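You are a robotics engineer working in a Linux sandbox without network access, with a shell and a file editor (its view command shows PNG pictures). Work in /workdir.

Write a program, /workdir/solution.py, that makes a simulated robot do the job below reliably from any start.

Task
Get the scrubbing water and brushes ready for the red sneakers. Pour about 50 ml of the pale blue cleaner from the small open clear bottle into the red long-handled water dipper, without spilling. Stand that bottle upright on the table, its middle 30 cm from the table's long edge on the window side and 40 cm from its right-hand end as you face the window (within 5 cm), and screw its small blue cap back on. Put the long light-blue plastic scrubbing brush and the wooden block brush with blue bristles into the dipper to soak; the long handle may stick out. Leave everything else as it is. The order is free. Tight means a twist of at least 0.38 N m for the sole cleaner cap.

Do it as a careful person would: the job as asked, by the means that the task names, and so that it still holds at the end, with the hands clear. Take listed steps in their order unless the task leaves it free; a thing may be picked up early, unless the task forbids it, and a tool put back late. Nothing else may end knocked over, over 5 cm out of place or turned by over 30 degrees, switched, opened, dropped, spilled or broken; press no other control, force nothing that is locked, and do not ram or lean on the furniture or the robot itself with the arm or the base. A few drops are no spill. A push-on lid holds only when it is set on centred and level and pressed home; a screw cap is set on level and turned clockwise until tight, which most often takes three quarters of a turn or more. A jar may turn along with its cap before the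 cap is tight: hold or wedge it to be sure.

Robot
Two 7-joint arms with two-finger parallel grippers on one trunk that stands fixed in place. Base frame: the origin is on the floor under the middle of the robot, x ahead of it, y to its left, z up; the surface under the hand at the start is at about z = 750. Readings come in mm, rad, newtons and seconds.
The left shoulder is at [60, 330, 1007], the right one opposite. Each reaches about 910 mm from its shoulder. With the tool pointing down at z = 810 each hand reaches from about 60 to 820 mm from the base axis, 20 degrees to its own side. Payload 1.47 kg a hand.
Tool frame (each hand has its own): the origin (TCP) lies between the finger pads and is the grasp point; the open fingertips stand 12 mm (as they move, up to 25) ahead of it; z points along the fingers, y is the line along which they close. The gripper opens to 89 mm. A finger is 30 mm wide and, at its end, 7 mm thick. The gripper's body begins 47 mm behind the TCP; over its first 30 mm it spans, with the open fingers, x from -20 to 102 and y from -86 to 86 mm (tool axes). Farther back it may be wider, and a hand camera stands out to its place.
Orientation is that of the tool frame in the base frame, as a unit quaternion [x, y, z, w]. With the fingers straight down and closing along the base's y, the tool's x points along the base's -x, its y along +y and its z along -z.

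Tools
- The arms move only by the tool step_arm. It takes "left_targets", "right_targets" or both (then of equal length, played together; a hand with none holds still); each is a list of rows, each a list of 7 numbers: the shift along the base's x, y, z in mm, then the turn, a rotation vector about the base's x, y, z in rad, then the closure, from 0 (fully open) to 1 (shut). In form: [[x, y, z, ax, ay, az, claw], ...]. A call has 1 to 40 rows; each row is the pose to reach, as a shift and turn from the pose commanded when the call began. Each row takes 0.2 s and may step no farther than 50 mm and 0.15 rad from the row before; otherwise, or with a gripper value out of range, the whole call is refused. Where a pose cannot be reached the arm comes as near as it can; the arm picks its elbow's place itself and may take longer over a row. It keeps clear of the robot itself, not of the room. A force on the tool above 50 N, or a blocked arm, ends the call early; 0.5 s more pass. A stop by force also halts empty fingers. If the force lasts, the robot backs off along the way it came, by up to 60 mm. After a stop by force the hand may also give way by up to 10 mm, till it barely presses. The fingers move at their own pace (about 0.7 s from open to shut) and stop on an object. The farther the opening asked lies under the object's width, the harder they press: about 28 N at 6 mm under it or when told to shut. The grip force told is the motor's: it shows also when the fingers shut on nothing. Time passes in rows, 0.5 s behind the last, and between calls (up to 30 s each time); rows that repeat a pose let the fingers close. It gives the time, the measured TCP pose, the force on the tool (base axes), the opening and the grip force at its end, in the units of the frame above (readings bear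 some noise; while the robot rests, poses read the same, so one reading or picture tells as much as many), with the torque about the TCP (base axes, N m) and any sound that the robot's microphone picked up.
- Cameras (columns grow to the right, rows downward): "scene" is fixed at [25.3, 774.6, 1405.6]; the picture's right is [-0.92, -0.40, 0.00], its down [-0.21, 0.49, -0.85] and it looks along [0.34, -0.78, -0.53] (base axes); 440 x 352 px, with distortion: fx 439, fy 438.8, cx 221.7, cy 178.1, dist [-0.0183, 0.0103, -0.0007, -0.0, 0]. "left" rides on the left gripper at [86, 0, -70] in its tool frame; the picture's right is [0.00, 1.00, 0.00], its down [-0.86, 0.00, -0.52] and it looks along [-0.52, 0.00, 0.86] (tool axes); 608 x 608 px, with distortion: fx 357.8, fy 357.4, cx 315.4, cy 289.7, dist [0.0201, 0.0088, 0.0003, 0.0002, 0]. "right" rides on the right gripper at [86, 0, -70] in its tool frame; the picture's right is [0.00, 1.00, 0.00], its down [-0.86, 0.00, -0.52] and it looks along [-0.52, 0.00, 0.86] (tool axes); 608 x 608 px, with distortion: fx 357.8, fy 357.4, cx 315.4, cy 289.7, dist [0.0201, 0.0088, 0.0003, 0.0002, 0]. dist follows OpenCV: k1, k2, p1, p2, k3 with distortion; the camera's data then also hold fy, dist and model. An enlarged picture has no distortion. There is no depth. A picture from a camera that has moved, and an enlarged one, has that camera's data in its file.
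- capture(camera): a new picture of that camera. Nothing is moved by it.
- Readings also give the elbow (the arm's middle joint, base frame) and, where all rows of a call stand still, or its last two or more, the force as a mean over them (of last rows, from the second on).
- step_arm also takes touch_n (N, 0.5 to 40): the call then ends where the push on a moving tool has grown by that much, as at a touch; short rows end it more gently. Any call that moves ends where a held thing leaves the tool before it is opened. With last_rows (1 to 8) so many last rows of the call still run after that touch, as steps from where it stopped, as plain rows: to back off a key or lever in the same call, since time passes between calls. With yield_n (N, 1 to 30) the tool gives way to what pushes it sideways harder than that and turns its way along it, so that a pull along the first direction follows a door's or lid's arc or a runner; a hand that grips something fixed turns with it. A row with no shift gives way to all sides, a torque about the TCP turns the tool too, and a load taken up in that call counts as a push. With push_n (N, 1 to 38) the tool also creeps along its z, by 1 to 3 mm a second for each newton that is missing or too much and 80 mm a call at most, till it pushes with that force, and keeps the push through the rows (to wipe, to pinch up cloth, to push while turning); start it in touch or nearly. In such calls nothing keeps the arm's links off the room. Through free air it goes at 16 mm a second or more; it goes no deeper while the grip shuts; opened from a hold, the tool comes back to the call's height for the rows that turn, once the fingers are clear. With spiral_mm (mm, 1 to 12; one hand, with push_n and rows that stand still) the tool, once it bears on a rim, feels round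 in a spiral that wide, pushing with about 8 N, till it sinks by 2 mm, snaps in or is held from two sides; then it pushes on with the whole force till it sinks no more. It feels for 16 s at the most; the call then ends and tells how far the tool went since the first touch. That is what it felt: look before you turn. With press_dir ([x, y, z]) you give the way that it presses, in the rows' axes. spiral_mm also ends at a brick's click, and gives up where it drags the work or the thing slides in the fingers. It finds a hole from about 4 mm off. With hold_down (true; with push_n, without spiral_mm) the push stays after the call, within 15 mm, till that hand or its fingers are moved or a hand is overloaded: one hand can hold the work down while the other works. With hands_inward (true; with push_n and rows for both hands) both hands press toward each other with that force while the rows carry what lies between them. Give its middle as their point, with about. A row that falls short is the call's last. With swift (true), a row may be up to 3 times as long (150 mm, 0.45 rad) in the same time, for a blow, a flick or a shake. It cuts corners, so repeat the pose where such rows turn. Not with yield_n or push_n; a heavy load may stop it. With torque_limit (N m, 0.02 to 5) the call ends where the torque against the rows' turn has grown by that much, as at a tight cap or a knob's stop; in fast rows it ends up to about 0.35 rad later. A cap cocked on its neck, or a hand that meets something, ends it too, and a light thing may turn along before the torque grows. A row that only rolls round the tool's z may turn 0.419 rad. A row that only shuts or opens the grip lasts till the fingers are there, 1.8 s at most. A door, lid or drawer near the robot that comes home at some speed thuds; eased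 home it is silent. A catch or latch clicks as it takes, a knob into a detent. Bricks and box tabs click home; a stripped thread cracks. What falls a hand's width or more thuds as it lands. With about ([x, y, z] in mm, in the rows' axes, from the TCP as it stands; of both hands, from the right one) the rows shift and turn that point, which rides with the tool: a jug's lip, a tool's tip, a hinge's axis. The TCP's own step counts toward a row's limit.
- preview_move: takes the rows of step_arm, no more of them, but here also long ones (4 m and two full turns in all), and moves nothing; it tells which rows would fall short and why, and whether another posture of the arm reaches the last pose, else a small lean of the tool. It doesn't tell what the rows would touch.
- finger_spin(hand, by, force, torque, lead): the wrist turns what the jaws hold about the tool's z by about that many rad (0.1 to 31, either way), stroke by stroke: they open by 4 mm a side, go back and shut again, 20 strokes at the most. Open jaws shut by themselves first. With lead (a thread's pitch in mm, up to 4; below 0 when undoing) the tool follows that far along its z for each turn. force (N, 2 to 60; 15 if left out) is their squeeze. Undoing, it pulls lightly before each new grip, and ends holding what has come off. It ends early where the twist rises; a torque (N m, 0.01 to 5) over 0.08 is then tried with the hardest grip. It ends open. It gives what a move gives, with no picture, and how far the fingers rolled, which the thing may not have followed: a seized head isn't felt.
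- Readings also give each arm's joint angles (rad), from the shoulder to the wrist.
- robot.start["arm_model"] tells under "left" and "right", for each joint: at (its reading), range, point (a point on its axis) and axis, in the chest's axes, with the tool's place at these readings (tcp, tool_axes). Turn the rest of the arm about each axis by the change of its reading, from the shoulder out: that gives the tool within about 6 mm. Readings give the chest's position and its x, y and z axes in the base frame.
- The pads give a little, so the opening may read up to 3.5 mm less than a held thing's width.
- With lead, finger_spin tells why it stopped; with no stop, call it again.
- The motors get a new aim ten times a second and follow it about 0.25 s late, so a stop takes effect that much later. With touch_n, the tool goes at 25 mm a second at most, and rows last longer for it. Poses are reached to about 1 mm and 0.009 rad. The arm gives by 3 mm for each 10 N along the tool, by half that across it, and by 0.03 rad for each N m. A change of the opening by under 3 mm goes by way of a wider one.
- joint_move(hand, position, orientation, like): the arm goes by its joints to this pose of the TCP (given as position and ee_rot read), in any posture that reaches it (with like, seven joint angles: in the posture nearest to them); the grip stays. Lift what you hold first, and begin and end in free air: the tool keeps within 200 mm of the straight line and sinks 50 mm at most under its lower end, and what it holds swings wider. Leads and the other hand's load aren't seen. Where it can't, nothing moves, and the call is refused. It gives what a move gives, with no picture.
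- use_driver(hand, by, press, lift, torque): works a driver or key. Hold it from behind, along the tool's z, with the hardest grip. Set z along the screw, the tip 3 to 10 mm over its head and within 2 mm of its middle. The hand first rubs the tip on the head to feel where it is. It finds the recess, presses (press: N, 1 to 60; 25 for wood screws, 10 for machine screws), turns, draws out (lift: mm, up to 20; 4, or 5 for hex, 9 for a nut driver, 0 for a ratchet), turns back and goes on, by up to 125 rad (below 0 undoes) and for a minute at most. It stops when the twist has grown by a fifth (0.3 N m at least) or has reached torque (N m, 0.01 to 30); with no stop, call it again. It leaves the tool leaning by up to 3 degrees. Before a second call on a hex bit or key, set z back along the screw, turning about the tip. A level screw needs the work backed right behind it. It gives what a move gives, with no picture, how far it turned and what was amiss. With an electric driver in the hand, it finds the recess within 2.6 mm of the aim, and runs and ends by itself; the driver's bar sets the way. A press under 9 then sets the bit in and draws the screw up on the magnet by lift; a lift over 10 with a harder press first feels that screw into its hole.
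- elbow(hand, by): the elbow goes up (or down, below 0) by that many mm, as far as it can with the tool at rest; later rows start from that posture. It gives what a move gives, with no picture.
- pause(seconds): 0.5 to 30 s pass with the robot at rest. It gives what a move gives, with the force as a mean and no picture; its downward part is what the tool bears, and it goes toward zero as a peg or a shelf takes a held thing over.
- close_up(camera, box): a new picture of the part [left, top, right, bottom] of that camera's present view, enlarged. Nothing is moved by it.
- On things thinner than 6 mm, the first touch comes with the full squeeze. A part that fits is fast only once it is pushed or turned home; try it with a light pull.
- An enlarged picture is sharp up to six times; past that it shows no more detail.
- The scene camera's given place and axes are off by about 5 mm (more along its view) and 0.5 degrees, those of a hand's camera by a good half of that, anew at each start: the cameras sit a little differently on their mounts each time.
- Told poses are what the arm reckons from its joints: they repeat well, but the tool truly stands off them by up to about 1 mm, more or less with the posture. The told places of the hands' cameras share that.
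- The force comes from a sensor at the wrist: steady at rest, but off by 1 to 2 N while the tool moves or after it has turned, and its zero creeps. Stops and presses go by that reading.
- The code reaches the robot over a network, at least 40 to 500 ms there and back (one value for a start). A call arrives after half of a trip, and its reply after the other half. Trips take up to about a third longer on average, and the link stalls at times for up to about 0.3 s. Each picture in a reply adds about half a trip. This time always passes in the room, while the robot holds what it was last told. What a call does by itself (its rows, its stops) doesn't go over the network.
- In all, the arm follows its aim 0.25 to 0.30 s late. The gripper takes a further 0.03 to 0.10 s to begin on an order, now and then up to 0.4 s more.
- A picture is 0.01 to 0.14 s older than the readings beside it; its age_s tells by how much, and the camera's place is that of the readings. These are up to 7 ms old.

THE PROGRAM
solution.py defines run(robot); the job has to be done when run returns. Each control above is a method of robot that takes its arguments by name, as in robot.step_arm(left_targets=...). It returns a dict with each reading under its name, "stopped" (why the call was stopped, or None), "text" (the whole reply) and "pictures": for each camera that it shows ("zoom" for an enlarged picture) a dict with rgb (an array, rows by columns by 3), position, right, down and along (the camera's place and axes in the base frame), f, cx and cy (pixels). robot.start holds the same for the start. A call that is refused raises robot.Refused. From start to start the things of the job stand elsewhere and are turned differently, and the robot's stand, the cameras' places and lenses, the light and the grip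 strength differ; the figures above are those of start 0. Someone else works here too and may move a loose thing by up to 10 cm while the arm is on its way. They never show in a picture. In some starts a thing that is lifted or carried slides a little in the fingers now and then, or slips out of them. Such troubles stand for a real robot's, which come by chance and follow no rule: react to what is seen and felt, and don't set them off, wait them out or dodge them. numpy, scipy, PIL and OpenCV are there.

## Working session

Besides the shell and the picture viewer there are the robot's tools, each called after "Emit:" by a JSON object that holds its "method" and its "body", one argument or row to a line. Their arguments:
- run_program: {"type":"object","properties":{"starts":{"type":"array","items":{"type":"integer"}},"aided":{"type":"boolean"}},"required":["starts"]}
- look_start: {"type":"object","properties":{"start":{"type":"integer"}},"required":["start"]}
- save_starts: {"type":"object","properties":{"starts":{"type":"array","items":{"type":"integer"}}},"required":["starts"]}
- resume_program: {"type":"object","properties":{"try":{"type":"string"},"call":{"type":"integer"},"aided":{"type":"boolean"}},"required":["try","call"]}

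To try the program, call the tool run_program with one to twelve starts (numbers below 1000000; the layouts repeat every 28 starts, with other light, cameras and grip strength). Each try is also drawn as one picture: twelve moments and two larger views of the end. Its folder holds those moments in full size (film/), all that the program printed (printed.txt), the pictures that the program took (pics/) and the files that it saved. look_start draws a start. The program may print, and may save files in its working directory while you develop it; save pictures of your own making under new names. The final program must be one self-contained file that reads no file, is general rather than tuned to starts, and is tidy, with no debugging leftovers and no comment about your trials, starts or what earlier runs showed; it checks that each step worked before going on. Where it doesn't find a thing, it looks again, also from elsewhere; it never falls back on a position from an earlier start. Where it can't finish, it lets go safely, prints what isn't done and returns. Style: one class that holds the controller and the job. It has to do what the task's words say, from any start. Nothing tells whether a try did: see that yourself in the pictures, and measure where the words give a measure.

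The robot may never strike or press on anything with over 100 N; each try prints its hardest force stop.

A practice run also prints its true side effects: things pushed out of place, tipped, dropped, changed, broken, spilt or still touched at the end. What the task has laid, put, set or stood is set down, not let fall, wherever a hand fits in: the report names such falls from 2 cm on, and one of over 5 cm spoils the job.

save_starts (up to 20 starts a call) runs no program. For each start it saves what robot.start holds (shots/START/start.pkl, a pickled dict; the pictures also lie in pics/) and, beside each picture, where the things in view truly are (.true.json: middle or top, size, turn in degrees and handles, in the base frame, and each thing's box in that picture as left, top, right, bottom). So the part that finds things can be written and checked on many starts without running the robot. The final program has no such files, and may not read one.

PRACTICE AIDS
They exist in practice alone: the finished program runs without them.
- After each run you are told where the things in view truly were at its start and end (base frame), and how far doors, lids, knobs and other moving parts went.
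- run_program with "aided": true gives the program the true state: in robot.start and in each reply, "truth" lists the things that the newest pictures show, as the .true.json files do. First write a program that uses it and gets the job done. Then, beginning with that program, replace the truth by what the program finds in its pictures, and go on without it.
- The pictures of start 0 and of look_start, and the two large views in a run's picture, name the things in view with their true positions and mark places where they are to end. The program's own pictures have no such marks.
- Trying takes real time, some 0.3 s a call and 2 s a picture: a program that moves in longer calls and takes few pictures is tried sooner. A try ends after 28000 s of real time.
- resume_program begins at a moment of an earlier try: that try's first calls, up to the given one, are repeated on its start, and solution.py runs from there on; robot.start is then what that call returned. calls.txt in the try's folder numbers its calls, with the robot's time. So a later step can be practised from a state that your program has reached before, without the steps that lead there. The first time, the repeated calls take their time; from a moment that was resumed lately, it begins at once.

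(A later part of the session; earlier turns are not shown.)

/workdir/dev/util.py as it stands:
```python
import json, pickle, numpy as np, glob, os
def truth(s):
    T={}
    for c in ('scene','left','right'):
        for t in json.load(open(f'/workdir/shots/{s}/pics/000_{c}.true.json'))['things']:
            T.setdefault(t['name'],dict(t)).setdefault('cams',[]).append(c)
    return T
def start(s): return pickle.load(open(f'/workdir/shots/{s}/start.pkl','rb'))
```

```bash
cd /workdir/dev; python3 -c "
from util import *
allthings={}
for s in range(28):
    T=truth(s); d=start(s)
    o=np.array(T['red water dipper']['centre'])-[368,-41,812]
    print(s,'off',o[:2],'bottle',None if 'sole cleaner bottle' not in T else (np.array(T['sole cleaner bottle']['centre'])-o, T['sole cleaner bottle']['centre']),d['pictures']['scene']['position'],d['pictures']['scene']['rgb'].shape,d['pictures']['scene']['f'],d['pictures']['left']['f'],d['pictures']['left']['rgb'].shape, d['pictures']['left']['model'])
    for n,t in T.items():
        allthings.setdefault(n,set()).add((tuple(np.array(t.get('centre',t.get('top')))-o),t.get('yaw'),tuple(t.get('size',()))))
for n,v in allthings.items():
    if n!='sole cleaner bottle': print(n,[(tuple(float(x) for x in a),b,c) for a,b,c in v])
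"
python3 -c "
from util import *
import cv2
for k,c in enumerate(['left','right']):
  ims=[cv2.resize(start(s)['pictures'][c]['rgb'],(400,400),interpolation=cv2.INTER_AREA) for s in range(1,13)]
  cv2.imwrite(f'/workdir/dev/m_{c}.png',np.vstack([np.hstack(ims[i*4:i*4+4]) for i in range(3)])[:,:,::-1])
ims=[cv2.resize(start(s)['pictures']['scene']['rgb'],(440,352),interpolation=cv2.INTER_AREA) for s in range(1,13)]
cv2.imwrite(f'/workdir/dev/m_scene.png',np.vstack([np.hstack(ims[i*4:i*4+4]) for i in range(3)])[:,:,::-1])
"
```

```text
0 off [0. 0.] bottle (array([ 637., -106.,  808.]), [637.0, -106.0, 808.0]) [  25.3  774.6 1405.6] (352, 440, 3) 439.0 357.8 (608, 608, 3) radial
1 off [-50.   0.] bottle (array([ 559., -139.,  808.]), [509.0, -139.0, 808.0]) [ 723.4  872.9 1365.2] (352, 440, 3) 370.1 357.8 (608, 608, 3) radial
2 off [ 0. 50.] bottle (array([ 640., -132.,  808.]), [640.0, -82.0, 808.0]) [ 131.2 1300.4 1328.9] (352, 440, 3) 460.0 357.8 (608, 608, 3) radial
3 off [-50.  50.] bottle (array([ 620., -152.,  808.]), [570.0, -102.0, 808.0]) [ 222.4  993.  1146.7] (352, 440, 3) 460.0 357.8 (608, 608, 3) radial
4 off [ 0. 50.] bottle (array([ 638., -114.,  808.]), [638.0, -64.0, 808.0]) [  70.5  902.4 1286.1] (352, 440, 3) 460.0 357.8 (608, 608, 3) radial
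5 off [ 0. 50.] bottle (array([ 632., -119.,  808.]), [632.0, -69.0, 808.0]) [ -27.6 1253.9 1249.7] (352, 440, 3) 460.0 357.8 (608, 608, 3) radial
6 off [-50. -50.] bottle (array([ 621., -140.,  808.]), [571.0, -190.0, 808.0]) [  76.9  767.1 1406.1] (352, 440, 3) 440.0 357.8 (608, 608, 3) radial
7 off [-50. -50.] bottle (array([ 603., -145.,  808.]), [553.0, -195.0, 808.0]) [ 345.8  840.2 1403.5] (352, 440, 3) 460.0 357.8 (608, 608, 3) radial
8 off [-50. -50.] bottle (array([ 591., -146.,  808.]), [541.0, -196.0, 808.0]) [ 393.1 1222.3 1360.1] (352, 440, 3) 460.0 357.8 (608, 608, 3) radial
9 off [0. 0.] bottle (array([ 555., -139.,  808.]), [555.0, -139.0, 808.0]) [ 366.2  924.4 1296.4] (352, 440, 3) 443.5 357.8 (608, 608, 3) radial
10 off [-50.  50.] bottle (array([ 681., -109.,  808.]), [631.0, -59.0, 808.0]) [ -63.7  836.7 1280.6] (352, 440, 3) 460.0 357.8 (608, 608, 3) radial
11 off [-50. -50.] bottle (array([ 650., -109.,  808.]), [600.0, -159.0, 808.0]) [ 174.1  875.1 1140.6] (352, 440, 3) 460.0 357.8 (608, 608, 3) radial
12 off [  0. -50.] bottle (array([ 612., -131.,  808.]), [612.0, -181.0, 808.0]) [ 332.2  888.3 1205.4] (352, 440, 3) 447.7 357.8 (608, 608, 3) radial
13 off [-50.  50.] bottle (array([ 678., -139.,  808.]), [628.0, -89.0, 808.0]) [  53.4  924.4 1261.1] (352, 440, 3) 460.0 357.8 (608, 608, 3) radial
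14 off [-50.   0.] bottle (array([ 729., -137.,  808.]), [679.0, -137.0, 808.0]) [ 988.2  789.  1313.1] (352, 440, 3) 341.6 357.8 (608, 608, 3) radial
15 off [-50. -50.] bottle (array([ 688., -147.,  808.]), [638.0, -197.0, 808.0]) [ -130.4 -1141.3  1156.5] (352, 440, 3) 392.4 357.8 (608, 608, 3) radial
16 off [-50.   0.] bottle (array([ 716., -106.,  808.]), [666.0, -106.0, 808.0]) [ 973.3  785.6 1338.4] (352, 440, 3) 343.9 357.8 (608, 608, 3) radial
17 off [-50.   0.] bottle (array([ 606., -159.,  808.]), [556.0, -159.0, 808.0]) [ 605.3  880.4 1422. ] (352, 440, 3) 383.7 357.8 (608, 608, 3) radial
18 off [0. 0.] bottle (array([ 700., -157.,  808.]), [700.0, -157.0, 808.0]) [1139.4  732.5 1310.2] (352, 440, 3) 335.3 357.8 (608, 608, 3) radial
19 off [-50.   0.] bottle (array([ 632., -157.,  808.]), [582.0, -157.0, 808.0]) [ 231.8  940.  1206.1] (352, 440, 3) 460.0 357.8 (608, 608, 3) radial
20 off [-50.   0.] bottle (array([ 707., -139.,  808.]), [657.0, -139.0, 808.0]) [ 974.8  802.3 1320.4] (352, 440, 3) 345.2 357.8 (608, 608, 3) radial
21 off [-50.  50.] bottle (array([ 607., -104.,  808.]), [557.0, -54.0, 808.0]) [ 211.5  998.2 1138.7] (352, 440, 3) 460.0 357.8 (608, 608, 3) radial
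22 off [  0. -50.] bottle (array([ 655., -153.,  808.]), [655.0, -203.0, 808.0]) [  45.5  752.  1313.8] (352, 440, 3) 452.1 357.8 (608, 608, 3) radial
23 off [-50. -50.] bottle (array([ 678., -141.,  808.]), [628.0, -191.0, 808.0]) [  46.3  772.5 1372.9] (352, 440, 3) 448.6 357.8 (608, 608, 3) radial
24 off [-50.   0.] bottle (array([ 728., -140.,  808.]), [678.0, -140.0, 808.0]) [ 887.5  833.4 1305.6] (352, 440, 3) 349.2 357.8 (608, 608, 3) radial
25 off [50.  0.] bottle (array([ 617., -150.,  808.]), [667.0, -150.0, 808.0]) [ 359.   923.1 1292.7] (352, 440, 3) 460.0 357.8 (608, 608, 3) radial
26 off [-50.   0.] bottle (array([ 721., -139.,  808.]), [671.0, -139.0, 808.0]) [    7.2 -1119.4  1331.8] (352, 440, 3) 398.8 357.8 (608, 608, 3) radial
27 off [-50.   0.] bottle (array([ 592., -132.,  808.]), [542.0, -132.0, 808.0]) [ 478.8  904.5 1362. ] (352, 440, 3) 401.8 357.8 (608, 608, 3) radial
red water dipper [((368.0, -41.0, 812.0), -125.0, (296.0, 153.0, 124.0))]
right table top [((606.0, -380.0, 750.0), -90.0, (440.0, 700.0))]
blue scrubbing brush [((389.0, 197.0, 765.0), -111.0, (235.0, 49.0, 30.0))]
blue-bristled block brush [((295.0, 120.0, 771.0), -90.0, (112.0, 34.0, 43.0))]
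soap pump [((499.0, 102.0, 912.0), None, ())]
pump top [((498.0, 106.0, 823.0), -90.0, (43.0, 43.0, 134.0))]
white spray cap [((589.0, 68.0, 867.0), -102.0, (30.0, 30.0, 26.0))]
soap pump bottle [((498.0, 106.0, 813.0), -90.0, (51.0, 50.0, 126.0))]
white cleaner spray button [((592.0, 111.0, 856.0), None, ())]
clear spray cap [((592.0, 111.0, 848.0), -90.0, (39.0, 39.0, 37.0))]
phone [((396.0, -352.0, 755.0), -95.0, (78.0, 158.0, 10.0))]
waterproofing spray can [((589.0, 68.0, 805.0), -102.0, (37.0, 37.0, 109.0))]
sole cleaner cap [((520.0, -230.0, 757.0), -90.0, (30.0, 30.0, 14.0))]
white cleaner spray [((592.0, 111.0, 798.0), -90.0, (39.0, 39.0, 96.0))]
right red sneaker [((535.0, 354.0, 801.0), -41.0, (306.0, 112.0, 167.0)), ((535.0, 353.0, 801.0), -41.0, (306.0, 112.0, 167.0))]
outer lace end [((711.0, 194.0, 788.0), None, ())]
left red sneaker [((754.0, 6.0, 834.0), 5.0, (306.0, 112.0, 167.0))]
inner lace end [((697.0, 292.0, 783.0), None, ())]
glass jar [((665.0, -415.0, 836.0), -90.0, (90.0, 88.0, 172.0))]
```

View /workdir/dev/m_right.png

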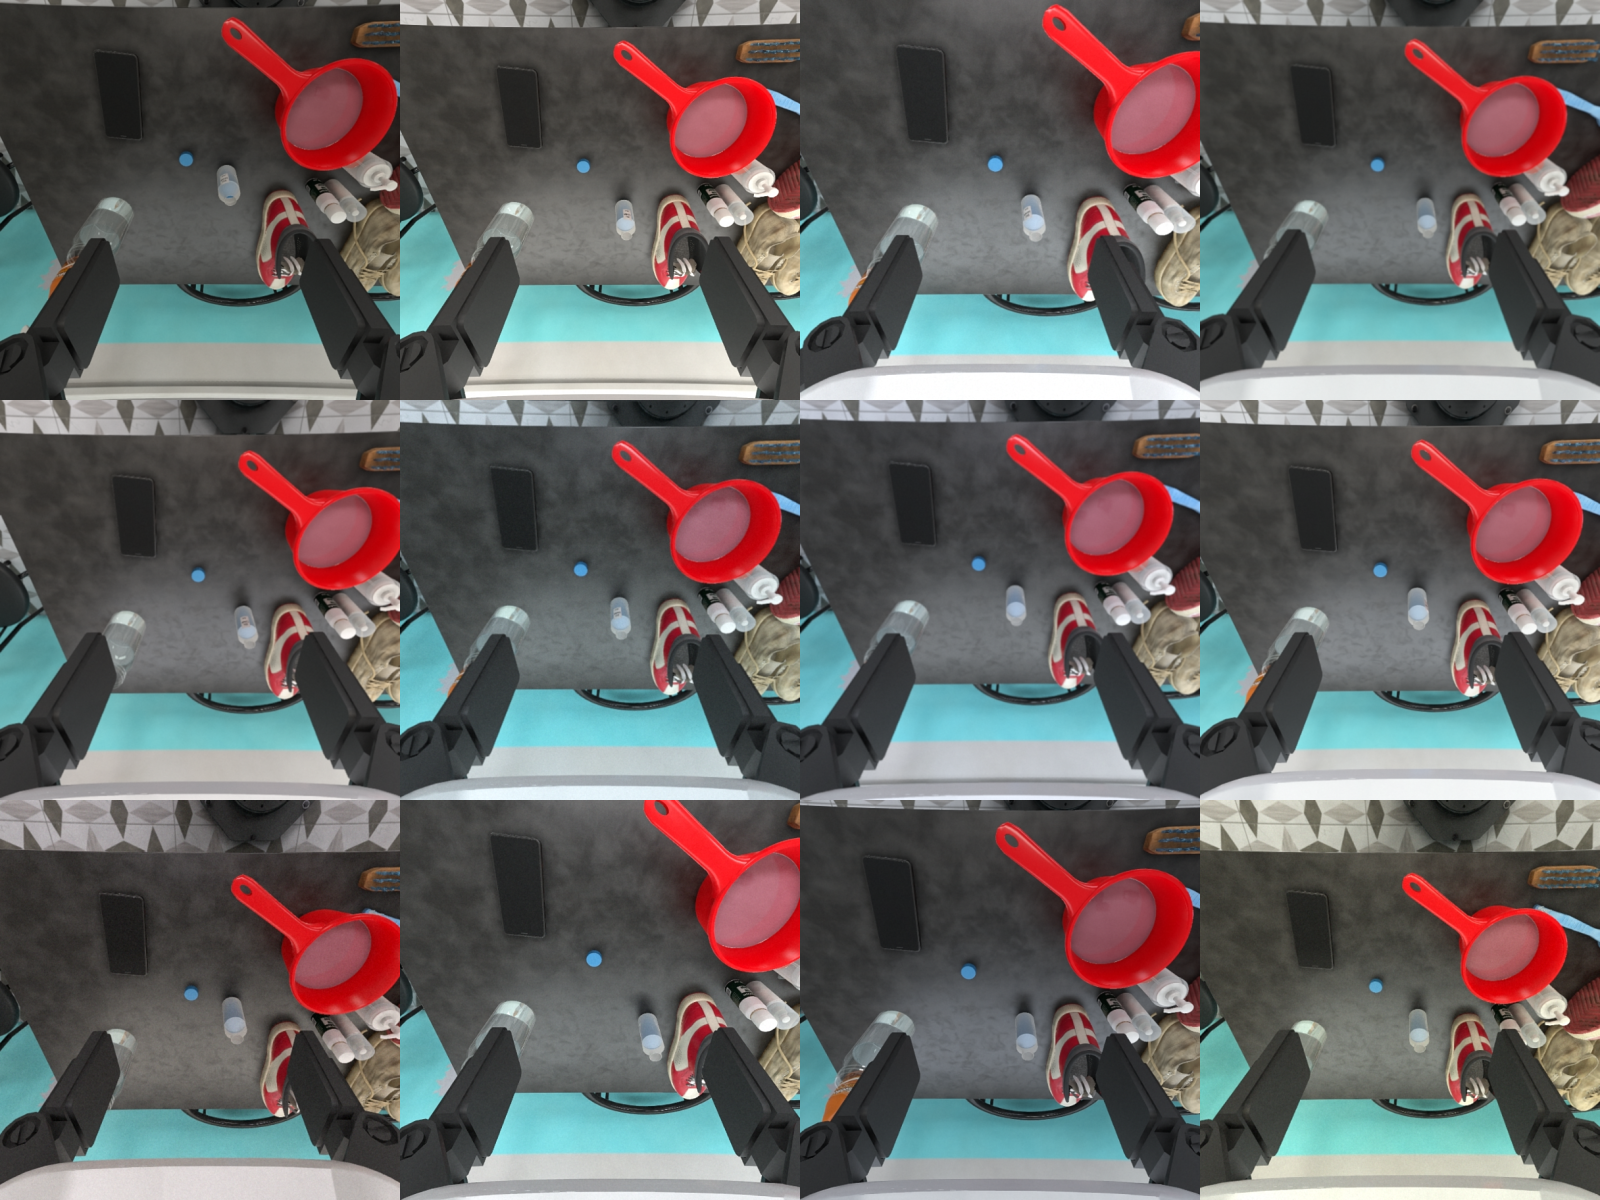

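View /workdir/dev/m_scene.png

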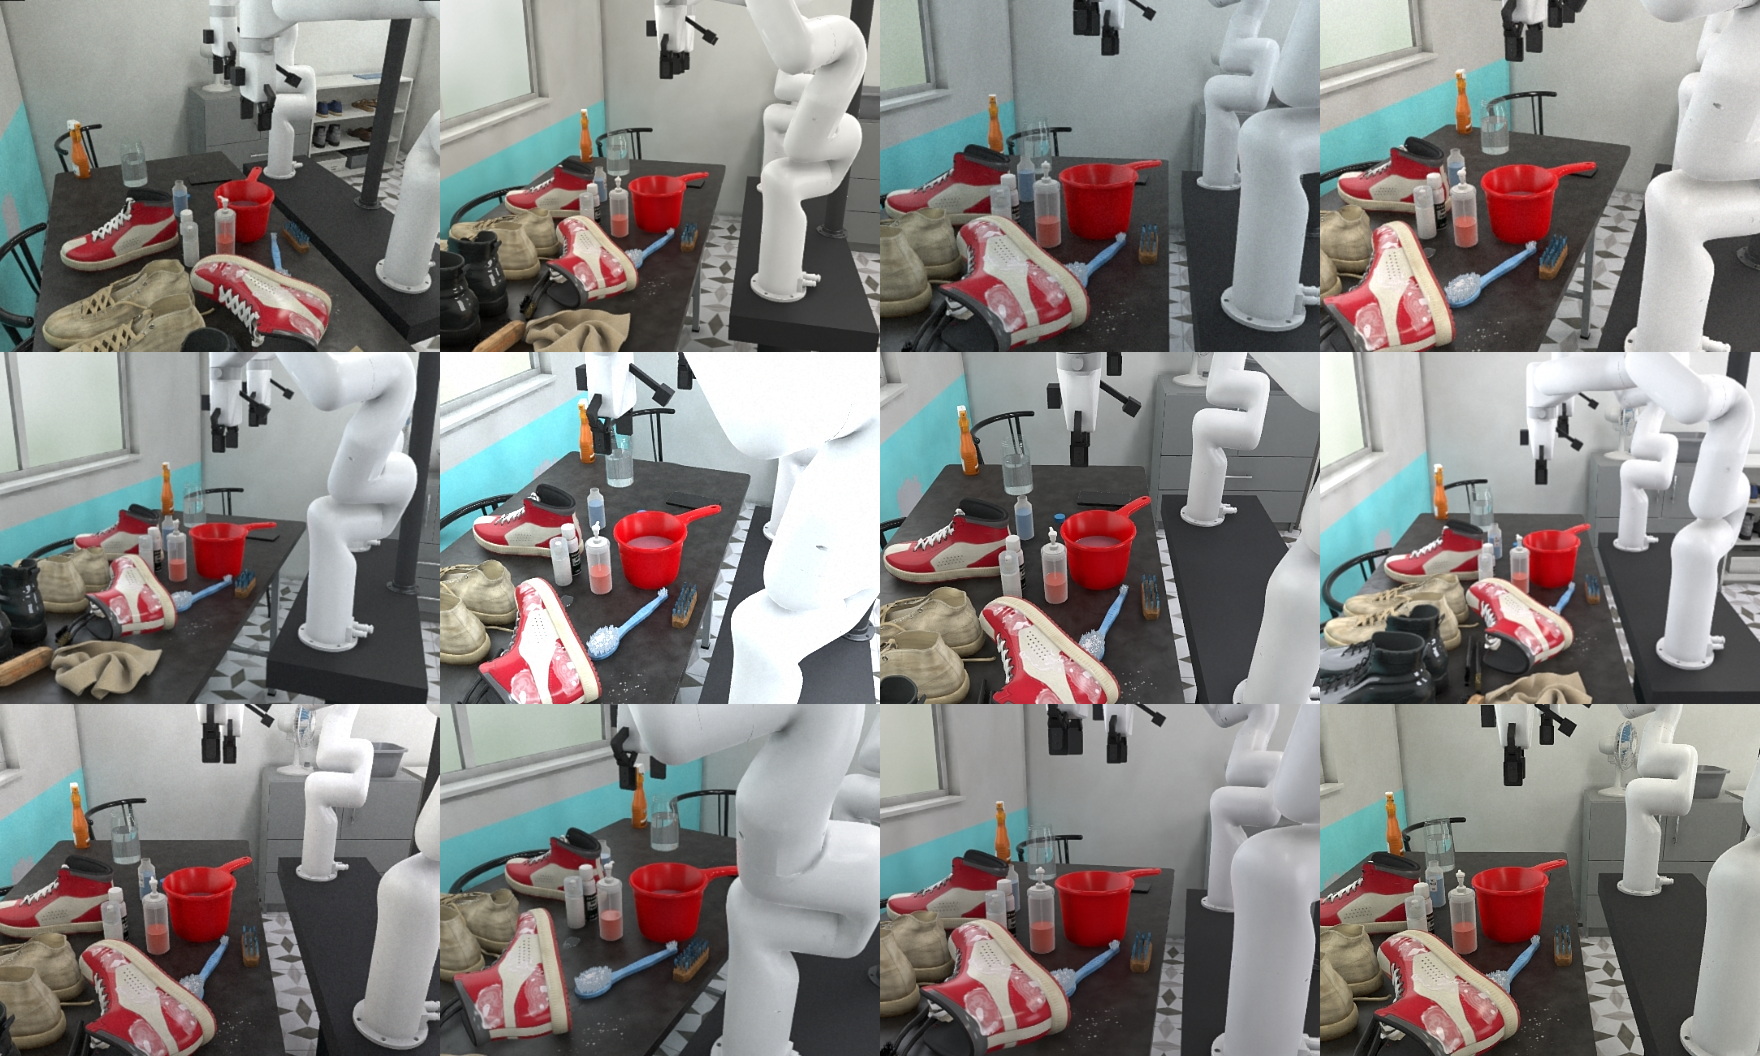

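```bash
cd /workdir && cat > solution.py <<'E'
import numpy as np, cv2, time, json
from scipy.spatial.transform import Rotation as Rot
def run(robot):
    st=robot.start
    print(json.dumps(st.get('truth'))[:3000])
    last=[st]
    def move(hand,p,R,claw=0):
        s=last[0]
        p0=np.array(s[hand+'_position']);R0=Rot.from_quat(s[hand+'_ee_rot'])
        d=np.array(p)-p0; rv=(Rot.from_matrix(R)*R0.inv()).as_rotvec()
        n=int(max(np.linalg.norm(d)/40,np.linalg.norm(rv)/0.13))+1
        rows=[list(d*(i+1)/n)+list(rv*(i+1)/n)+[claw] for i in range(n)]
        print('PREVIEW',{k:v for k,v in robot.preview_move(**{hand+'_targets':rows}).items()})
        t=time.time()
        r=robot.step_arm(**{hand+'_targets':rows})
        print(time.time()-t, r['text'],list(r.keys()),list(r['pictures'].keys()))
        last[0]=r
    def frame(az,pitch):
        z=np.array([np.cos(az)*np.cos(pitch),np.sin(az)*np.cos(pitch),-np.sin(pitch)])
        y=np.array([np.sin(az),-np.cos(az),0]); x=np.cross(y,z)
        return np.c_[x,y,z]
    r=robot.close_up(camera='right',box=[330,320,430,420]); print(r['text'],r.keys()); print({k:(v if k!='rgb' else v.shape) for k,v in r['pictures']['zoom'].items()})
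    r=robot.close_up(camera='right',box=[266,254,326,314])
    r=robot.close_up(camera='left',box=[260,20,380,140])
    r=robot.close_up(camera='left',box=[280,70,480,270])
    r=robot.close_up(camera='left',box=[110,90,320,300])
    D=np.diag([-1.,1,-1])
    move('left',[380,170,950],D)
    r=robot.capture(camera='left'); print(r['text'],r.keys())
    move('left',[380,250,1150],D)
    r=robot.joint_move(hand='right',position=[520,-230,950],orientation=list(Rot.from_matrix(frame(0.8,0.5)).as_quat())); print(r['text']); last[0]=r
    robot.capture(camera='right');robot.capture(camera='scene')
    move('right',[540,-205,830],frame(0.8,0.3))
    r=robot.capture(camera='right');robot.capture(camera='scene')
    print(json.dumps(r.get('truth')))
    robot.close_up(camera='right',box=[200,100,430,330])
E
```

```text
(no output)
```

Emit:
{"method": "run_program", "body": {
  "starts": [0],
  "aided": true
}}

```text
start 0: the program ran to its end; ended at 12 s after 18 calls; force stops 0; side effects: none; picture: runs/003_start0/film.png
truly, at the start (base frame, mm): sole cleaner bottle middle [637.0, -106.0, 808.0], turned 133.0 degrees; red water dipper middle [368.0, -41.0, 812.0], turned -125.0 degrees; right table top top [606.0, -380.0, 750.0], turned -90.0 degrees; blue scrubbing brush middle [389.0, 197.0, 765.0], turned -111.0 degrees; blue-bristled block brush middle [295.0, 120.0, 771.0], turned -90.0 degrees; soap pump middle [499.0, 102.0, 912.0], slid to -0.0 (shut 0.0, open 10.0); pump top middle [498.0, 106.0, 823.0], turned -90.0 degrees; white spray cap middle [589.0, 68.0, 867.0], turned -102.0 degrees; soap pump bottle middle [498.0, 106.0, 813.0], turned -90.0 degrees; white cleaner spray button middle [592.0, 111.0, 856.0], slid to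 -0.0 (shut 0.0, open 4.0); clear spray cap middle [592.0, 111.0, 848.0], turned -90.0 degrees; phone middle [396.0, -352.0, 755.0], turned -95.0 degrees; waterproofing spray can middle [589.0, 68.0, 805.0], turned -102.0 degrees; sole cleaner cap middle [520.0, -230.0, 757.0], turned -90.0 degrees; white cleaner spray middle [592.0, 111.0, 798.0], turned -90.0 degrees; right red sneaker middle [535.0, 353.0, 801.0], turned -41.0 degrees
truly, at the end (base frame, mm): sole cleaner bottle middle [637.0, -106.0, 808.0], turned 133.0 degrees; red water dipper middle [368.0, -41.0, 812.0], turned -125.0 degrees; right table top top [606.0, -380.0, 750.0], turned -90.0 degrees; blue scrubbing brush middle [389.0, 197.0, 765.0], turned -111.0 degrees; blue-bristled block brush middle [295.0, 120.0, 771.0], turned -90.0 degrees; sole cleaner cap middle [520.0, -230.0, 757.0], turned -90.0 degrees; phone middle [396.0, -352.0, 755.0], turned -95.0 degrees; glass jar middle [665.0, -415.0, 836.0], turned -90.0 degrees; waterproofing spray can middle [589.0, 68.0, 805.0], turned -102.0 degrees; white spray cap middle [589.0, 68.0, 867.0], turned -102.0 degrees; left red sneaker middle [754.0, 6.0, 834.0], turned 5.0 degrees; soap pump middle [499.0, 102.0, 912.0], slid to -0.0 (shut 0.0, open 10.0); soap pump bottle middle [498.0, 106.0, 813.0], turned -90.0 degrees; pump top middle [498.0, 106.0, 823.0], turned -90.0 degrees; clear spray cap middle [592.0, 111.0, 848.0], turned -90.0 degrees; white cleaner spray button middle [592.0, 111.0, 856.0], slid to -0.0 (shut 0.0, open 4.0)
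truly, parts that move: soap pump slides from 0 (shut) to 10 (open) mm: -0 at the start, -0 to -0 on the way, -0 at the end; white cleaner spray button slides from 0 (shut) to 4 (open) mm: -0 at the start, -0 to -0 on the way, -0 at the end
a turn about the tool's z of", 'chest position', 'chest axes', 'truth', 'pictures'] []
[{"name": "sole cleaner bottle", "centre": [637.0, -106.0, 808.0], "size": [44.0, 44.0, 116.0], "yaw": 133.0, "tilt": 0, "foot_top_z": [750.0, 866.0]}, {"name": "red water dipper", "centre": [368.0, -41.0, 812.0], "size": [296.0, 153.0, 124.0], "yaw": -125.0, "tilt": 0, "foot_top_z": [750.0, 874.0], "handles": [[325.0, -103.0, 865.0]]}, {"name": "right table top", "top": [606.0, -380.0, 750.0], "size": [440.0, 700.0], "yaw": -90.0}, {"name": "blue scrubbing brush", "centre": [389.0, 197.0, 765.0], "size": [235.0, 49.0, 30.0], "yaw": -111.0, "tilt": 0, "foot_top_z": [750.0, 780.0]}, {"name": "blue-bristled block brush", "centre": [295.0, 120.0, 771.0], "size": [112.0, 34.0, 43.0], "yaw": -90.0, "tilt": 0, "foot_top_z": [750.0, 793.0]}, {"name": "sole cleaner cap", "centre": [520.0, -230.0, 757.0], "size": [30.0, 30.0, 14.0], "yaw": -90.0, "tilt": 0, "foot_top_z": [750.0, 764.0]}, {"name": "phone", "centre": [396.0, -352.0, 755.0], "size": [78.0, 158.0, 10.0], "yaw": -95.0, "tilt": 0, "foot_top_z": [750.0, 760.0]}, {"name": "glass jar", "centre": [665.0, -415.0, 836.0], "size": [90.0, 88.0, 172.0], "yaw": -90.0, "tilt": 0, "foot_top_z": [750.0, 922.0]}, {"name": "waterproofing spray can", "centre": [589.0, 68.0, 805.0], "size": [37.0, 37.0, 109.0], "yaw": -102.0, "tilt": 0, "foot_top_z": [750.0, 859.0]}, {"name": "white spray cap", "centre": [589.0, 68.0, 867.0], "size": [30.0, 30.0, 26.0], "yaw": -102.0, "tilt": 0, "foot_top_z": [855.0, 880.0]}, {"name":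 "left red sneaker", "centre": [754.0, 6.0, 834.0], "size": [306.0, 112.0, 167.0], "yaw": 5.0, "tilt": 0, "foot_top_z": [750.0, 917.0]}, {"name": "soap pump", "centre": [499.0, 102.0, 912.0], "handles": [[498.0, 106.0, 919.0]], "moves": "slides", "axis": [0.0, 0.0, -1.0], "now": -0.0, "shut_open": [0.0, 10.0]}, {"name": "soap pump bottle", "centre": [498.0, 106.0, 813.0], "size": [51.0, 50.0, 126.0], "yaw": -90.0, "tilt": 0, "foot_top_z": [750.0, 876.0]}, {"name": "pump top", "centre": [498.0, 106.0, 823.0], "size": [43.0, 43.0, 134.0], "yaw": -90.0, "tilt": 0, "foot_top_z": [756.0, 890.0]}, {"name": "clear spray cap", "centre": [592.0, 111.0, 848.0], "size": [39.0, 39.0, 37.0], "yaw": -90.0, "tilt": 0, "foot_top_z": [829.0, 866.0]}, {"name": "white cleaner spray button", "centre": [592.0, 111.0, 856.0], "handles": [[592.0, 111.0, 861.0]], "moves": "slides", "axis": [0.0, 0.0, -1.0], "now": -0.0, "shut_open": [0.0, 4.0]}]
```

```bash
cd /workdir/runs/003_start0; ls -R . | head -120; cat calls.txt; cut -c1-1500 printed.txt | sed -n 2,200p
```

```text
.:
calls.txt
film
film.png
pics
printed.txt
solution.py

./film:
00_0s.png
01_0s.png
02_6s.png
03_6s.png
04_6s.png
05_10s.png
06_10s.png
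07_12s.png
08_12s.png
09_12s.png
10_12s.png
11_12s.png

./pics:
000_left.json
000_left.png
000_right.json
000_right.png
000_scene.json
000_scene.png
001_zoom.json
001_zoom.png
002_zoom.json
002_zoom.png
003_zoom.json
003_zoom.png
004_zoom.json
004_zoom.png
005_zoom.json
005_zoom.png
008_left.json
008_left.png
013_right.json
013_right.png
014_scene.json
014_scene.png
017_right.json
017_right.png
018_scene.json
018_scene.png
019_zoom.json
019_zoom.png
1 0.1 s close_up
2 0.4 s close_up
3 0.7 s close_up
4 1.0 s close_up
5 1.3 s close_up
6 1.6 s preview_move
7 3.6 s step_arm
8 3.8 s capture
9 4.1 s preview_move
10 6.0 s step_arm
11 9.1 s joint_move
12 9.3 s capture
13 9.6 s capture
14 9.9 s preview_move
15 11.5 s step_arm
16 11.7 s capture
17 12.0 s capture
18 12.2 s close_up
6.09 times; it has an f, cx and cy of its own dict_keys(['stopped', 'text', '6.09 times; it has an f, cx and cy of its own', 'truth', 'pictures'])
{'position': array([ 248.8, -202.5, 1217.6]), 'right': array([-7.e-04,  1.e+00, -1.e-03]), 'down': array([0.8558, 0.0012, 0.5172]), 'along': array([ 5.172e-01, -5.000e-04, -8.558e-01]), 'f': 2179.6, 'cx': -88.6, 'cy': -184.2, 'age_s': 0.033, 'rgb': (608, 608, 3)}
PREVIEW {'stopped': None, 'text': 'every row is in reach', 'every row is in reach': '', 'truth': [{'name': 'sole cleaner bottle', 'centre': [637.0, -106.0, 808.0], 'size': [44.0, 44.0, 116.0], 'yaw': 133.0, 'tilt': 0, 'foot_top_z': [750.0, 866.0]}, {'name': 'red water dipper', 'centre': [368.0, -41.0, 812.0], 'size': [296.0, 153.0, 124.0], 'yaw': -125.0, 'tilt': 0, 'foot_top_z': [750.0, 874.0], 'handles': [[325.0, -103.0, 865.0]]}, {'name': 'right table top', 'top': [606.0, -380.0, 750.0], 'size': [440.0, 700.0], 'yaw': -90.0}, {'name': 'blue scrubbing brush', 'centre': [389.0, 197.0, 765.0], 'size':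 [235.0, 49.0, 30.0], 'yaw': -111.0, 'tilt': 0, 'foot_top_z': [750.0, 780.0]}, {'name': 'blue-bristled block brush', 'centre': [295.0, 120.0, 771.0], 'size': [112.0, 34.0, 43.0], 'yaw': -90.0, 'tilt': 0, 'foot_top_z': [750.0, 793.0]}, {'name': 'soap pump', 'centre': [499.0, 102.0, 912.0], 'handles': [[498.0, 106.0, 919.0]], 'moves': 'slides', 'axis': [0.0, 0.0, -1.0], 'now': -0.0, 'shut_open': [0.0, 10.0]}, {'name': 'pump top', 'centre': [498.0, 106.0, 823.0], 'size': [43.0, 43.0, 134.0], 'yaw': -90.0, 'tilt': 0, 'foot_top_z': [756.0, 890.0]}, {'name': 'white spray cap', 'centre': [589.0, 68.0, 867.0], 'size': [30.0, 30.0, 26.0], 'yaw': -102.0, 'tilt': 0, 'foot_top_z': [855.0, 880.0]}, {'name': 'soap pump bottle', 'centre': [498.0, 106.0, 813.0], 'size': [51.0, 50.0, 126.0], 'yaw': -90.0, 'tilt': 0, 'foot_top_z': [750.0, 876.0]}, {'name': 'white cleaner spray button', 'centre': [5
3.185495376586914 t: 3.6
left_position: [380.3, 170.1, 950.1]
left_ee_rot: [0.001, 1.0, 0.0, -0.001]
left_ft_force: [0.2, 0.5, 0.1]
left_ft_torque: [-0.08, 0.02, 0.0]
left_width: 88.7
left_finger_force: 0.1
left_joint angles: [0.866, -0.384, -0.37, 2.445, -0.155, 1.065, -2.546]
left_elbow: [33.0, 392.0, 1297.1]
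right_position: [335.0, -202.8, 1148.0]
right_ee_rot: [0.0, 1.0, 0.0, -0.001]
right_ft_force: [0.0, -0.1, -0.1]
right_ft_torque: [0.02, 0.0, 0.0]
right_width: 88.7
right_finger_force: 0.1
right_joint angles: [1.199, -0.648, -0.469, 2.004, -0.279, 1.726, -2.37]
right_elbow: [32.1, -467.8, 1269.1]
left joints allow a turn about the tool's z of: [1.222, -6.283]
chest position: [-0.1, -0.0, 1007.0]
chest axes: [[1.0, 0.0, 0.0], [0.0, 1.0, 0.0], [0.0, 0.0, 1.0]] ['stopped', 'text', 't', 'left_position', 'left_ee_rot', 'left_ft_force', 'left_ft_torque', 'left_width', 'left_finger_force', 'left_joint angles', 'left_elbow', 'right_position', 'right_ee_rot', 'right_ft_force', 'right_ft_torque', 'right_width', 'right_finger_force', 'right_joint angles', 'right_elbow', "left joints allow a turn about the tool's z of", 'chest position', 'chest axes', 'truth', 'pictures'] []
taken dict_keys(['stopped', 'text', 'taken', 'truth', 'pictures'])
PREVIEW {'stopped': None, 'text': 'every row is in reach', 'every row is in reach': '', 'truth': [{'name': 'sole cleaner bottle', 'centre': [637.0, -106.0, 808.0], 'size': [44.0, 44.0, 116.0], 'yaw': 133.0, 'tilt': 0, 'foot_top_z': [750.0, 866.0]}, {'name': 'red water dipper', 'centre': [368.0, -41.0, 812.0], 'size': [296.0, 153.0, 124.0], 'yaw': -125.0, 'tilt': 0, 'foot_top_z': [750.0, 874.0], 'handles': [[325.0, -103.0, 865.0]]}, {'name': 'right table top', 'top': [606.0, -380.0, 750.0], 'size': [440.0, 700.0], 'yaw': -90.0}, {'name': 'blue scrubbing brush', 'centre': [389.0, 197.0, 765.0], 'size': [235.0, 49.0, 30.0], 'yaw': -111.0, 'tilt': 0, 'foot_top_z': [750.0, 780.0]}, {'name': 'blue-bristled block brush', 'centre': [295.0, 120.0, 771.0], 'size': [112.0, 34.0, 43.0], 'yaw': -90.0, 'tilt': 0, 'foot_top_z': [750.0, 793.0]}, {'name': 'soap pump',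 'centre': [499.0, 102.0, 912.0], 'handles': [[498.0, 106.0, 919.0]], 'moves': 'slides', 'axis': [0.0, 0.0, -1.0], 'now': -0.0, 'shut_open': [0.0, 10.0]}, {'name': 'pump top', 'centre': [498.0, 106.0, 823.0], 'size': [43.0, 43.0, 134.0], 'yaw': -90.0, 'tilt': 0, 'foot_top_z': [756.0, 890.0]}, {'name': 'soap pump bottle', 'centre': [498.0, 106.0, 813.0], 'size': [51.0, 50.0, 126.0], 'yaw': -90.0, 'tilt': 0, 'foot_top_z': [750.0, 876.0]}, {'name': 'white cleaner spray button', 'centre': [592.0, 111.0, 856.0], 'handles': [[592.0, 111.0, 861.0]], 'moves': 'slides', 'axis': [0.0, 0.0, -1.0], 'now': -0.0, 'shut_open': [0.0, 4.0]}, {'na
2.565403461456299 t: 6.0
left_position: [379.7, 250.6, 1149.6]
left_ee_rot: [0.0, 1.0, -0.001, 0.001]
left_ft_force: [0.1, -0.2, -0.2]
left_ft_torque: [0.05, 0.02, 0.01]
left_width: 88.7
left_finger_force: 0.1
left_joint angles: [0.806, -0.51, -0.384, 1.948, -0.183, 1.669, -2.691]
left_elbow: [4.9, 416.0, 1285.9]
right_position: [335.2, -202.9, 1147.9]
right_ee_rot: [0.0, 1.0, -0.001, -0.001]
right_ft_force: [0.1, -0.1, 0.1]
right_ft_torque: [0.01, 0.03, 0.0]
right_width: 88.7
right_finger_force: 0.1
right_joint angles: [1.199, -0.646, -0.469, 2.004, -0.279, 1.726, -2.37]
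right_elbow: [32.1, -467.8, 1269.1]
left joints allow a turn about the tool's z of: [1.571, -6.283]
chest position: [0.1, -0.0, 1007.0]
chest axes: [[1.0, 0.0, -0.0001], [0.0, 1.0, 0.0], [0.0001, 0.0, 1.0]] ['stopped', 'text', 't', 'left_position', 'left_ee_rot', 'left_ft_force', 'left_ft_torque', 'left_width', 'left_finger_force', 'left_joint angles', 'left_elbow', 'right_position', 'right_ee_rot', 'right_ft_force', 'right_ft_torque', 'right_width', 'right_finger_force', 'right_joint angles', 'right_elbow', "left joints allow a turn about the tool's z of", 'chest position', 'chest axes', 'truth', 'pictures'] []
t: 9.1
left_position: [379.7, 250.5, 1149.7]
left_ee_rot: [0.0, 1.0, 0.0, 0.0]
left_ft_force: [0.1, 0.1, 0.0]
left_ft_torque: [0.01, 0.0, 0.0]
left_width: 88.7
left_finger_force: 0.1
left_joint angles: [0.806, -0.508, -0.384, 1.946, -0.183, 1.67, -2.691]
left_elbow: [5.0, 416.1, 1287.2]
right_position: [520.4, -230.6, 949.4]
right_ee_rot: [0.793, 0.336, 0.468, -0.199]
right_ft_force: [-0.4, -0.4, 0.0]
right_ft_torque: [0.08, -0.15, 0.09]
right_width: 88.7
right_finger_force: 0.0
right_joint angles: [0.113, -0.208, -0.105, 2.585, 1.738, 0.67, -2.255]
right_elbow: [51.0, -336.0, 1304.0]
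chest position: [0.0, -0.0, 1007.0]
chest axes: [[1.0, 0.0, 0.0], [0.0, 1.0, 0.0], [0.0, 0.0, 1.0]]
PREVIEW {'stopped': None, 'text': 'every row is in reach', 'every row is in reach': '', 'truth': [{'name': 'sole cleaner bottle', 'centre': [637.0, -106.0, 808.0], 'size': [44.0, 44.0, 116.0], 'yaw': 133.0, 'tilt': 0, 'foot_top_z': [750.0, 866.0]}, {'name': 'red water dipper', 'centre': [368.0, -41.0, 812.0], 'size': [296.0, 153.0, 124.0], 'yaw': -125.0, 'tilt': 0, 'foot_top_z': [750.0, 874.0], 'handles': [[325.0, -103.0, 865.0]]}, {'name': 'right table top', 'top': [606.0, -380.0, 750.0], 'size': [440.0, 700.0], 'yaw': -90.0}, {'name': 'blue scrubbing brush', 'centre': [389.0, 197.0, 765.0], 'size': [235.0, 49.0, 30.0], 'yaw': -111.0, 'tilt': 0, 'foot_top_z': [750.0, 780.0]}, {'name': 'blue-bristled block brush', 'centre': [295.0, 120.0, 771.0], 'size': [112.0, 34.0, 43.0], 'yaw': -90.0, 'tilt': 0, 'foot_top_z': [750.0, 793.0]}, {'name': 'sole cleaner cap', 'centre': [520.0, -230.0, 757.0], 'size': [30.0, 30.0, 14.0], 'yaw': -90.0, 'tilt': 0, 'foot_top_z': [750.0, 764.0]}, {'name': 'phone', 'centre': [396.0, -352.0, 755.0], 'size': [78.0, 158.0, 10.0], 'yaw': -95.0, 'tilt': 0, 'foot_top_z': [750.0, 760.0]}, {'name': 'glass jar', 'centre': [665.0, -415.0, 836.0], 'size': [90.0, 88.0, 172.0], 'yaw': -90.0, 'tilt': 0, 'foot_top_z': [750.0, 922.0]}, {'name': 'soap pump', 'centre': [499.0, 102.0, 912.0], 'handles': [[498.0, 106.0, 919.0]], 'moves': 'slides', 'axis': [0.0, 0.0, -1.0], 'now': -0.0, 'shut_open': [0.0, 10.0]}, {'name': 'white spray cap', 'centre': [589.0, 68.0, 867.0
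2.4023587703704834 t: 11.5
left_position: [379.7, 250.6, 1149.6]
left_ee_rot: [0.0, 1.0, 0.0, 0.0]
left_ft_force: [0.2, 0.0, 0.1]
left_ft_torque: [0.0, 0.02, 0.01]
left_width: 88.7
left_finger_force: 0.0
left_joint angles: [0.806, -0.508, -0.382, 1.946, -0.185, 1.67, -2.691]
left_elbow: [5.0, 416.1, 1287.2]
right_position: [539.9, -204.3, 830.5]
right_ee_rot: [0.742, 0.311, 0.548, -0.228]
right_ft_force: [-0.4, -0.3, 0.2]
right_ft_torque: [0.06, -0.12, 0.11]
right_width: 88.7
right_finger_force: 0.1
right_joint angles: [0.087, 0.288, -0.126, 2.536, 2.211, 1.093, -2.854]
right_elbow: [192.9, -325.1, 1273.0]
right joints allow a turn about the tool's z of: [5.934, -0.175]
chest position: [0.0, -0.0, 1007.0]
chest axes: [[1.0, 0.0, 0.0], [0.0, 1.0, 0.0], [0.0, 0.0, 1.0]] ['stopped', 'text', 't', 'left_position', 'left_ee_rot', 'left_ft_force', 'left_ft_torque', 'left_width', 'left_finger_force', 'left_joint angles', 'left_elbow', 'right_position', 'right_ee_rot', 'right_ft_force', 'right_ft_torque', 'right_width', 'right_finger_force', 'right_joint angles', 'right_elbow', "right joints allow a turn about the tool's z of", 'chest position', 'chest axes', 'truth', 'pictures'] []
[{"name": "sole cleaner bottle", "centre": [637.0, -106.0, 808.0], "size": [44.0, 44.0, 116.0], "yaw": 133.0, "tilt": 0, "foot_top_z": [750.0, 866.0]}, {"name": "red water dipper", "centre": [368.0, -41.0, 812.0], "size": [296.0, 153.0, 124.0], "yaw": -125.0, "tilt": 0, "foot_top_z": [750.0, 874.0], "handles": [[325.0, -103.0, 865.0]]}, {"name": "right table top", "top": [606.0, -380.0, 750.0], "size": [440.0, 700.0], "yaw": -90.0}, {"name": "blue scrubbing brush", "centre": [389.0, 197.0, 765.0], "size": [235.0, 49.0, 30.0], "yaw": -111.0, "tilt": 0, "foot_top_z": [750.0, 780.0]}, {"name": "blue-bristled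 block brush", "centre": [295.0, 120.0, 771.0], "size": [112.0, 34.0, 43.0], "yaw": -90.0, "tilt": 0, "foot_top_z": [750.0, 793.0]}, {"name": "sole cleaner cap", "centre": [520.0, -230.0, 757.0], "size": [30.0, 30.0, 14.0], "yaw": -90.0, "tilt": 0, "foot_top_z": [750.0, 764.0]}, {"name": "phone", "centre": [396.0, -352.0, 755.0], "size": [78.0, 158.0, 10.0], "yaw": -95.0, "tilt": 0, "foot_top_z": [750.0, 760.0]}, {"name": "glass jar", "centre": [665.0, -415.0, 836.0], "size": [90.0, 88.0, 172.0], "yaw": -90.0, "tilt": 0, "foot_top_z": [750.0, 922.0]}, {"name": "waterproofing spray can", "centre": [589.0, 68.0, 805.0], "size": [37.0, 37.0, 109.0], "yaw": -102.0, "tilt": 0, "foot_top_z": [750.0, 859.0]}, {"name": "white spray cap", "centre": [589.0, 68.0, 867.0], "size": [30.0, 30.0, 26.0], "yaw": -102.0, "tilt": 0, "foot_top_z": [855.0, 880.0]}, {"name": "left red sneaker", "c
```

View /workdir/runs/003_start0/film.png

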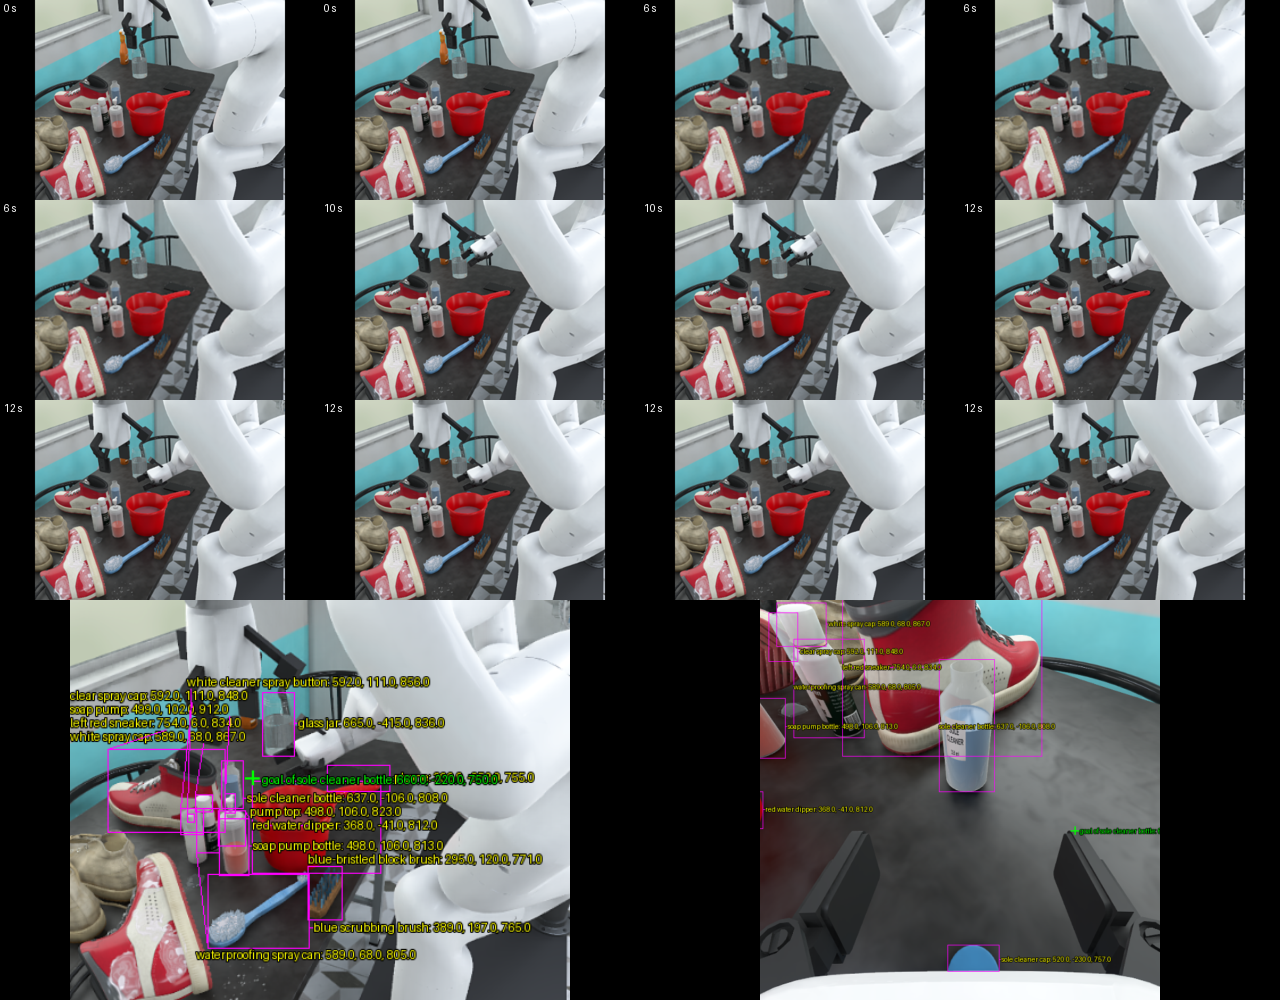

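```bash
cd /workdir; cat > dev/mont.py <<'E'
import sys,cv2,numpy as np,os
# mont.py out cols size files...
out,cols,size=sys.argv[1],int(sys.argv[2]),int(sys.argv[3])
ims=[]
for f in sys.argv[4:]:
    im=cv2.imread(f); s=size/max(im.shape[:2]); im=cv2.resize(im,None,fx=s,fy=s,interpolation=cv2.INTER_AREA if s<1 else cv2.INTER_CUBIC)
    c=np.zeros((size,size,3),np.uint8); c[:im.shape[0],:im.shape[1]]=im[:size,:size]
    cv2.putText(c,os.path.basename(f)[:-4],(3,14),0,0.5,(0,255,255),1); ims.append(c)
while len(ims)%cols: ims.append(np.zeros_like(ims[0]))
cv2.imwrite(out,np.vstack([np.hstack(ims[i:i+cols]) for i in range(0,len(ims),cols)]))
E
cd runs/003_start0/pics; python3 /workdir/dev/mont.py /workdir/dev/v.png 3 560 00[1-5]_zoom.png 008_left.png 013_right.png 017_right.png 019_zoom.png
```

```text
(no output)
```

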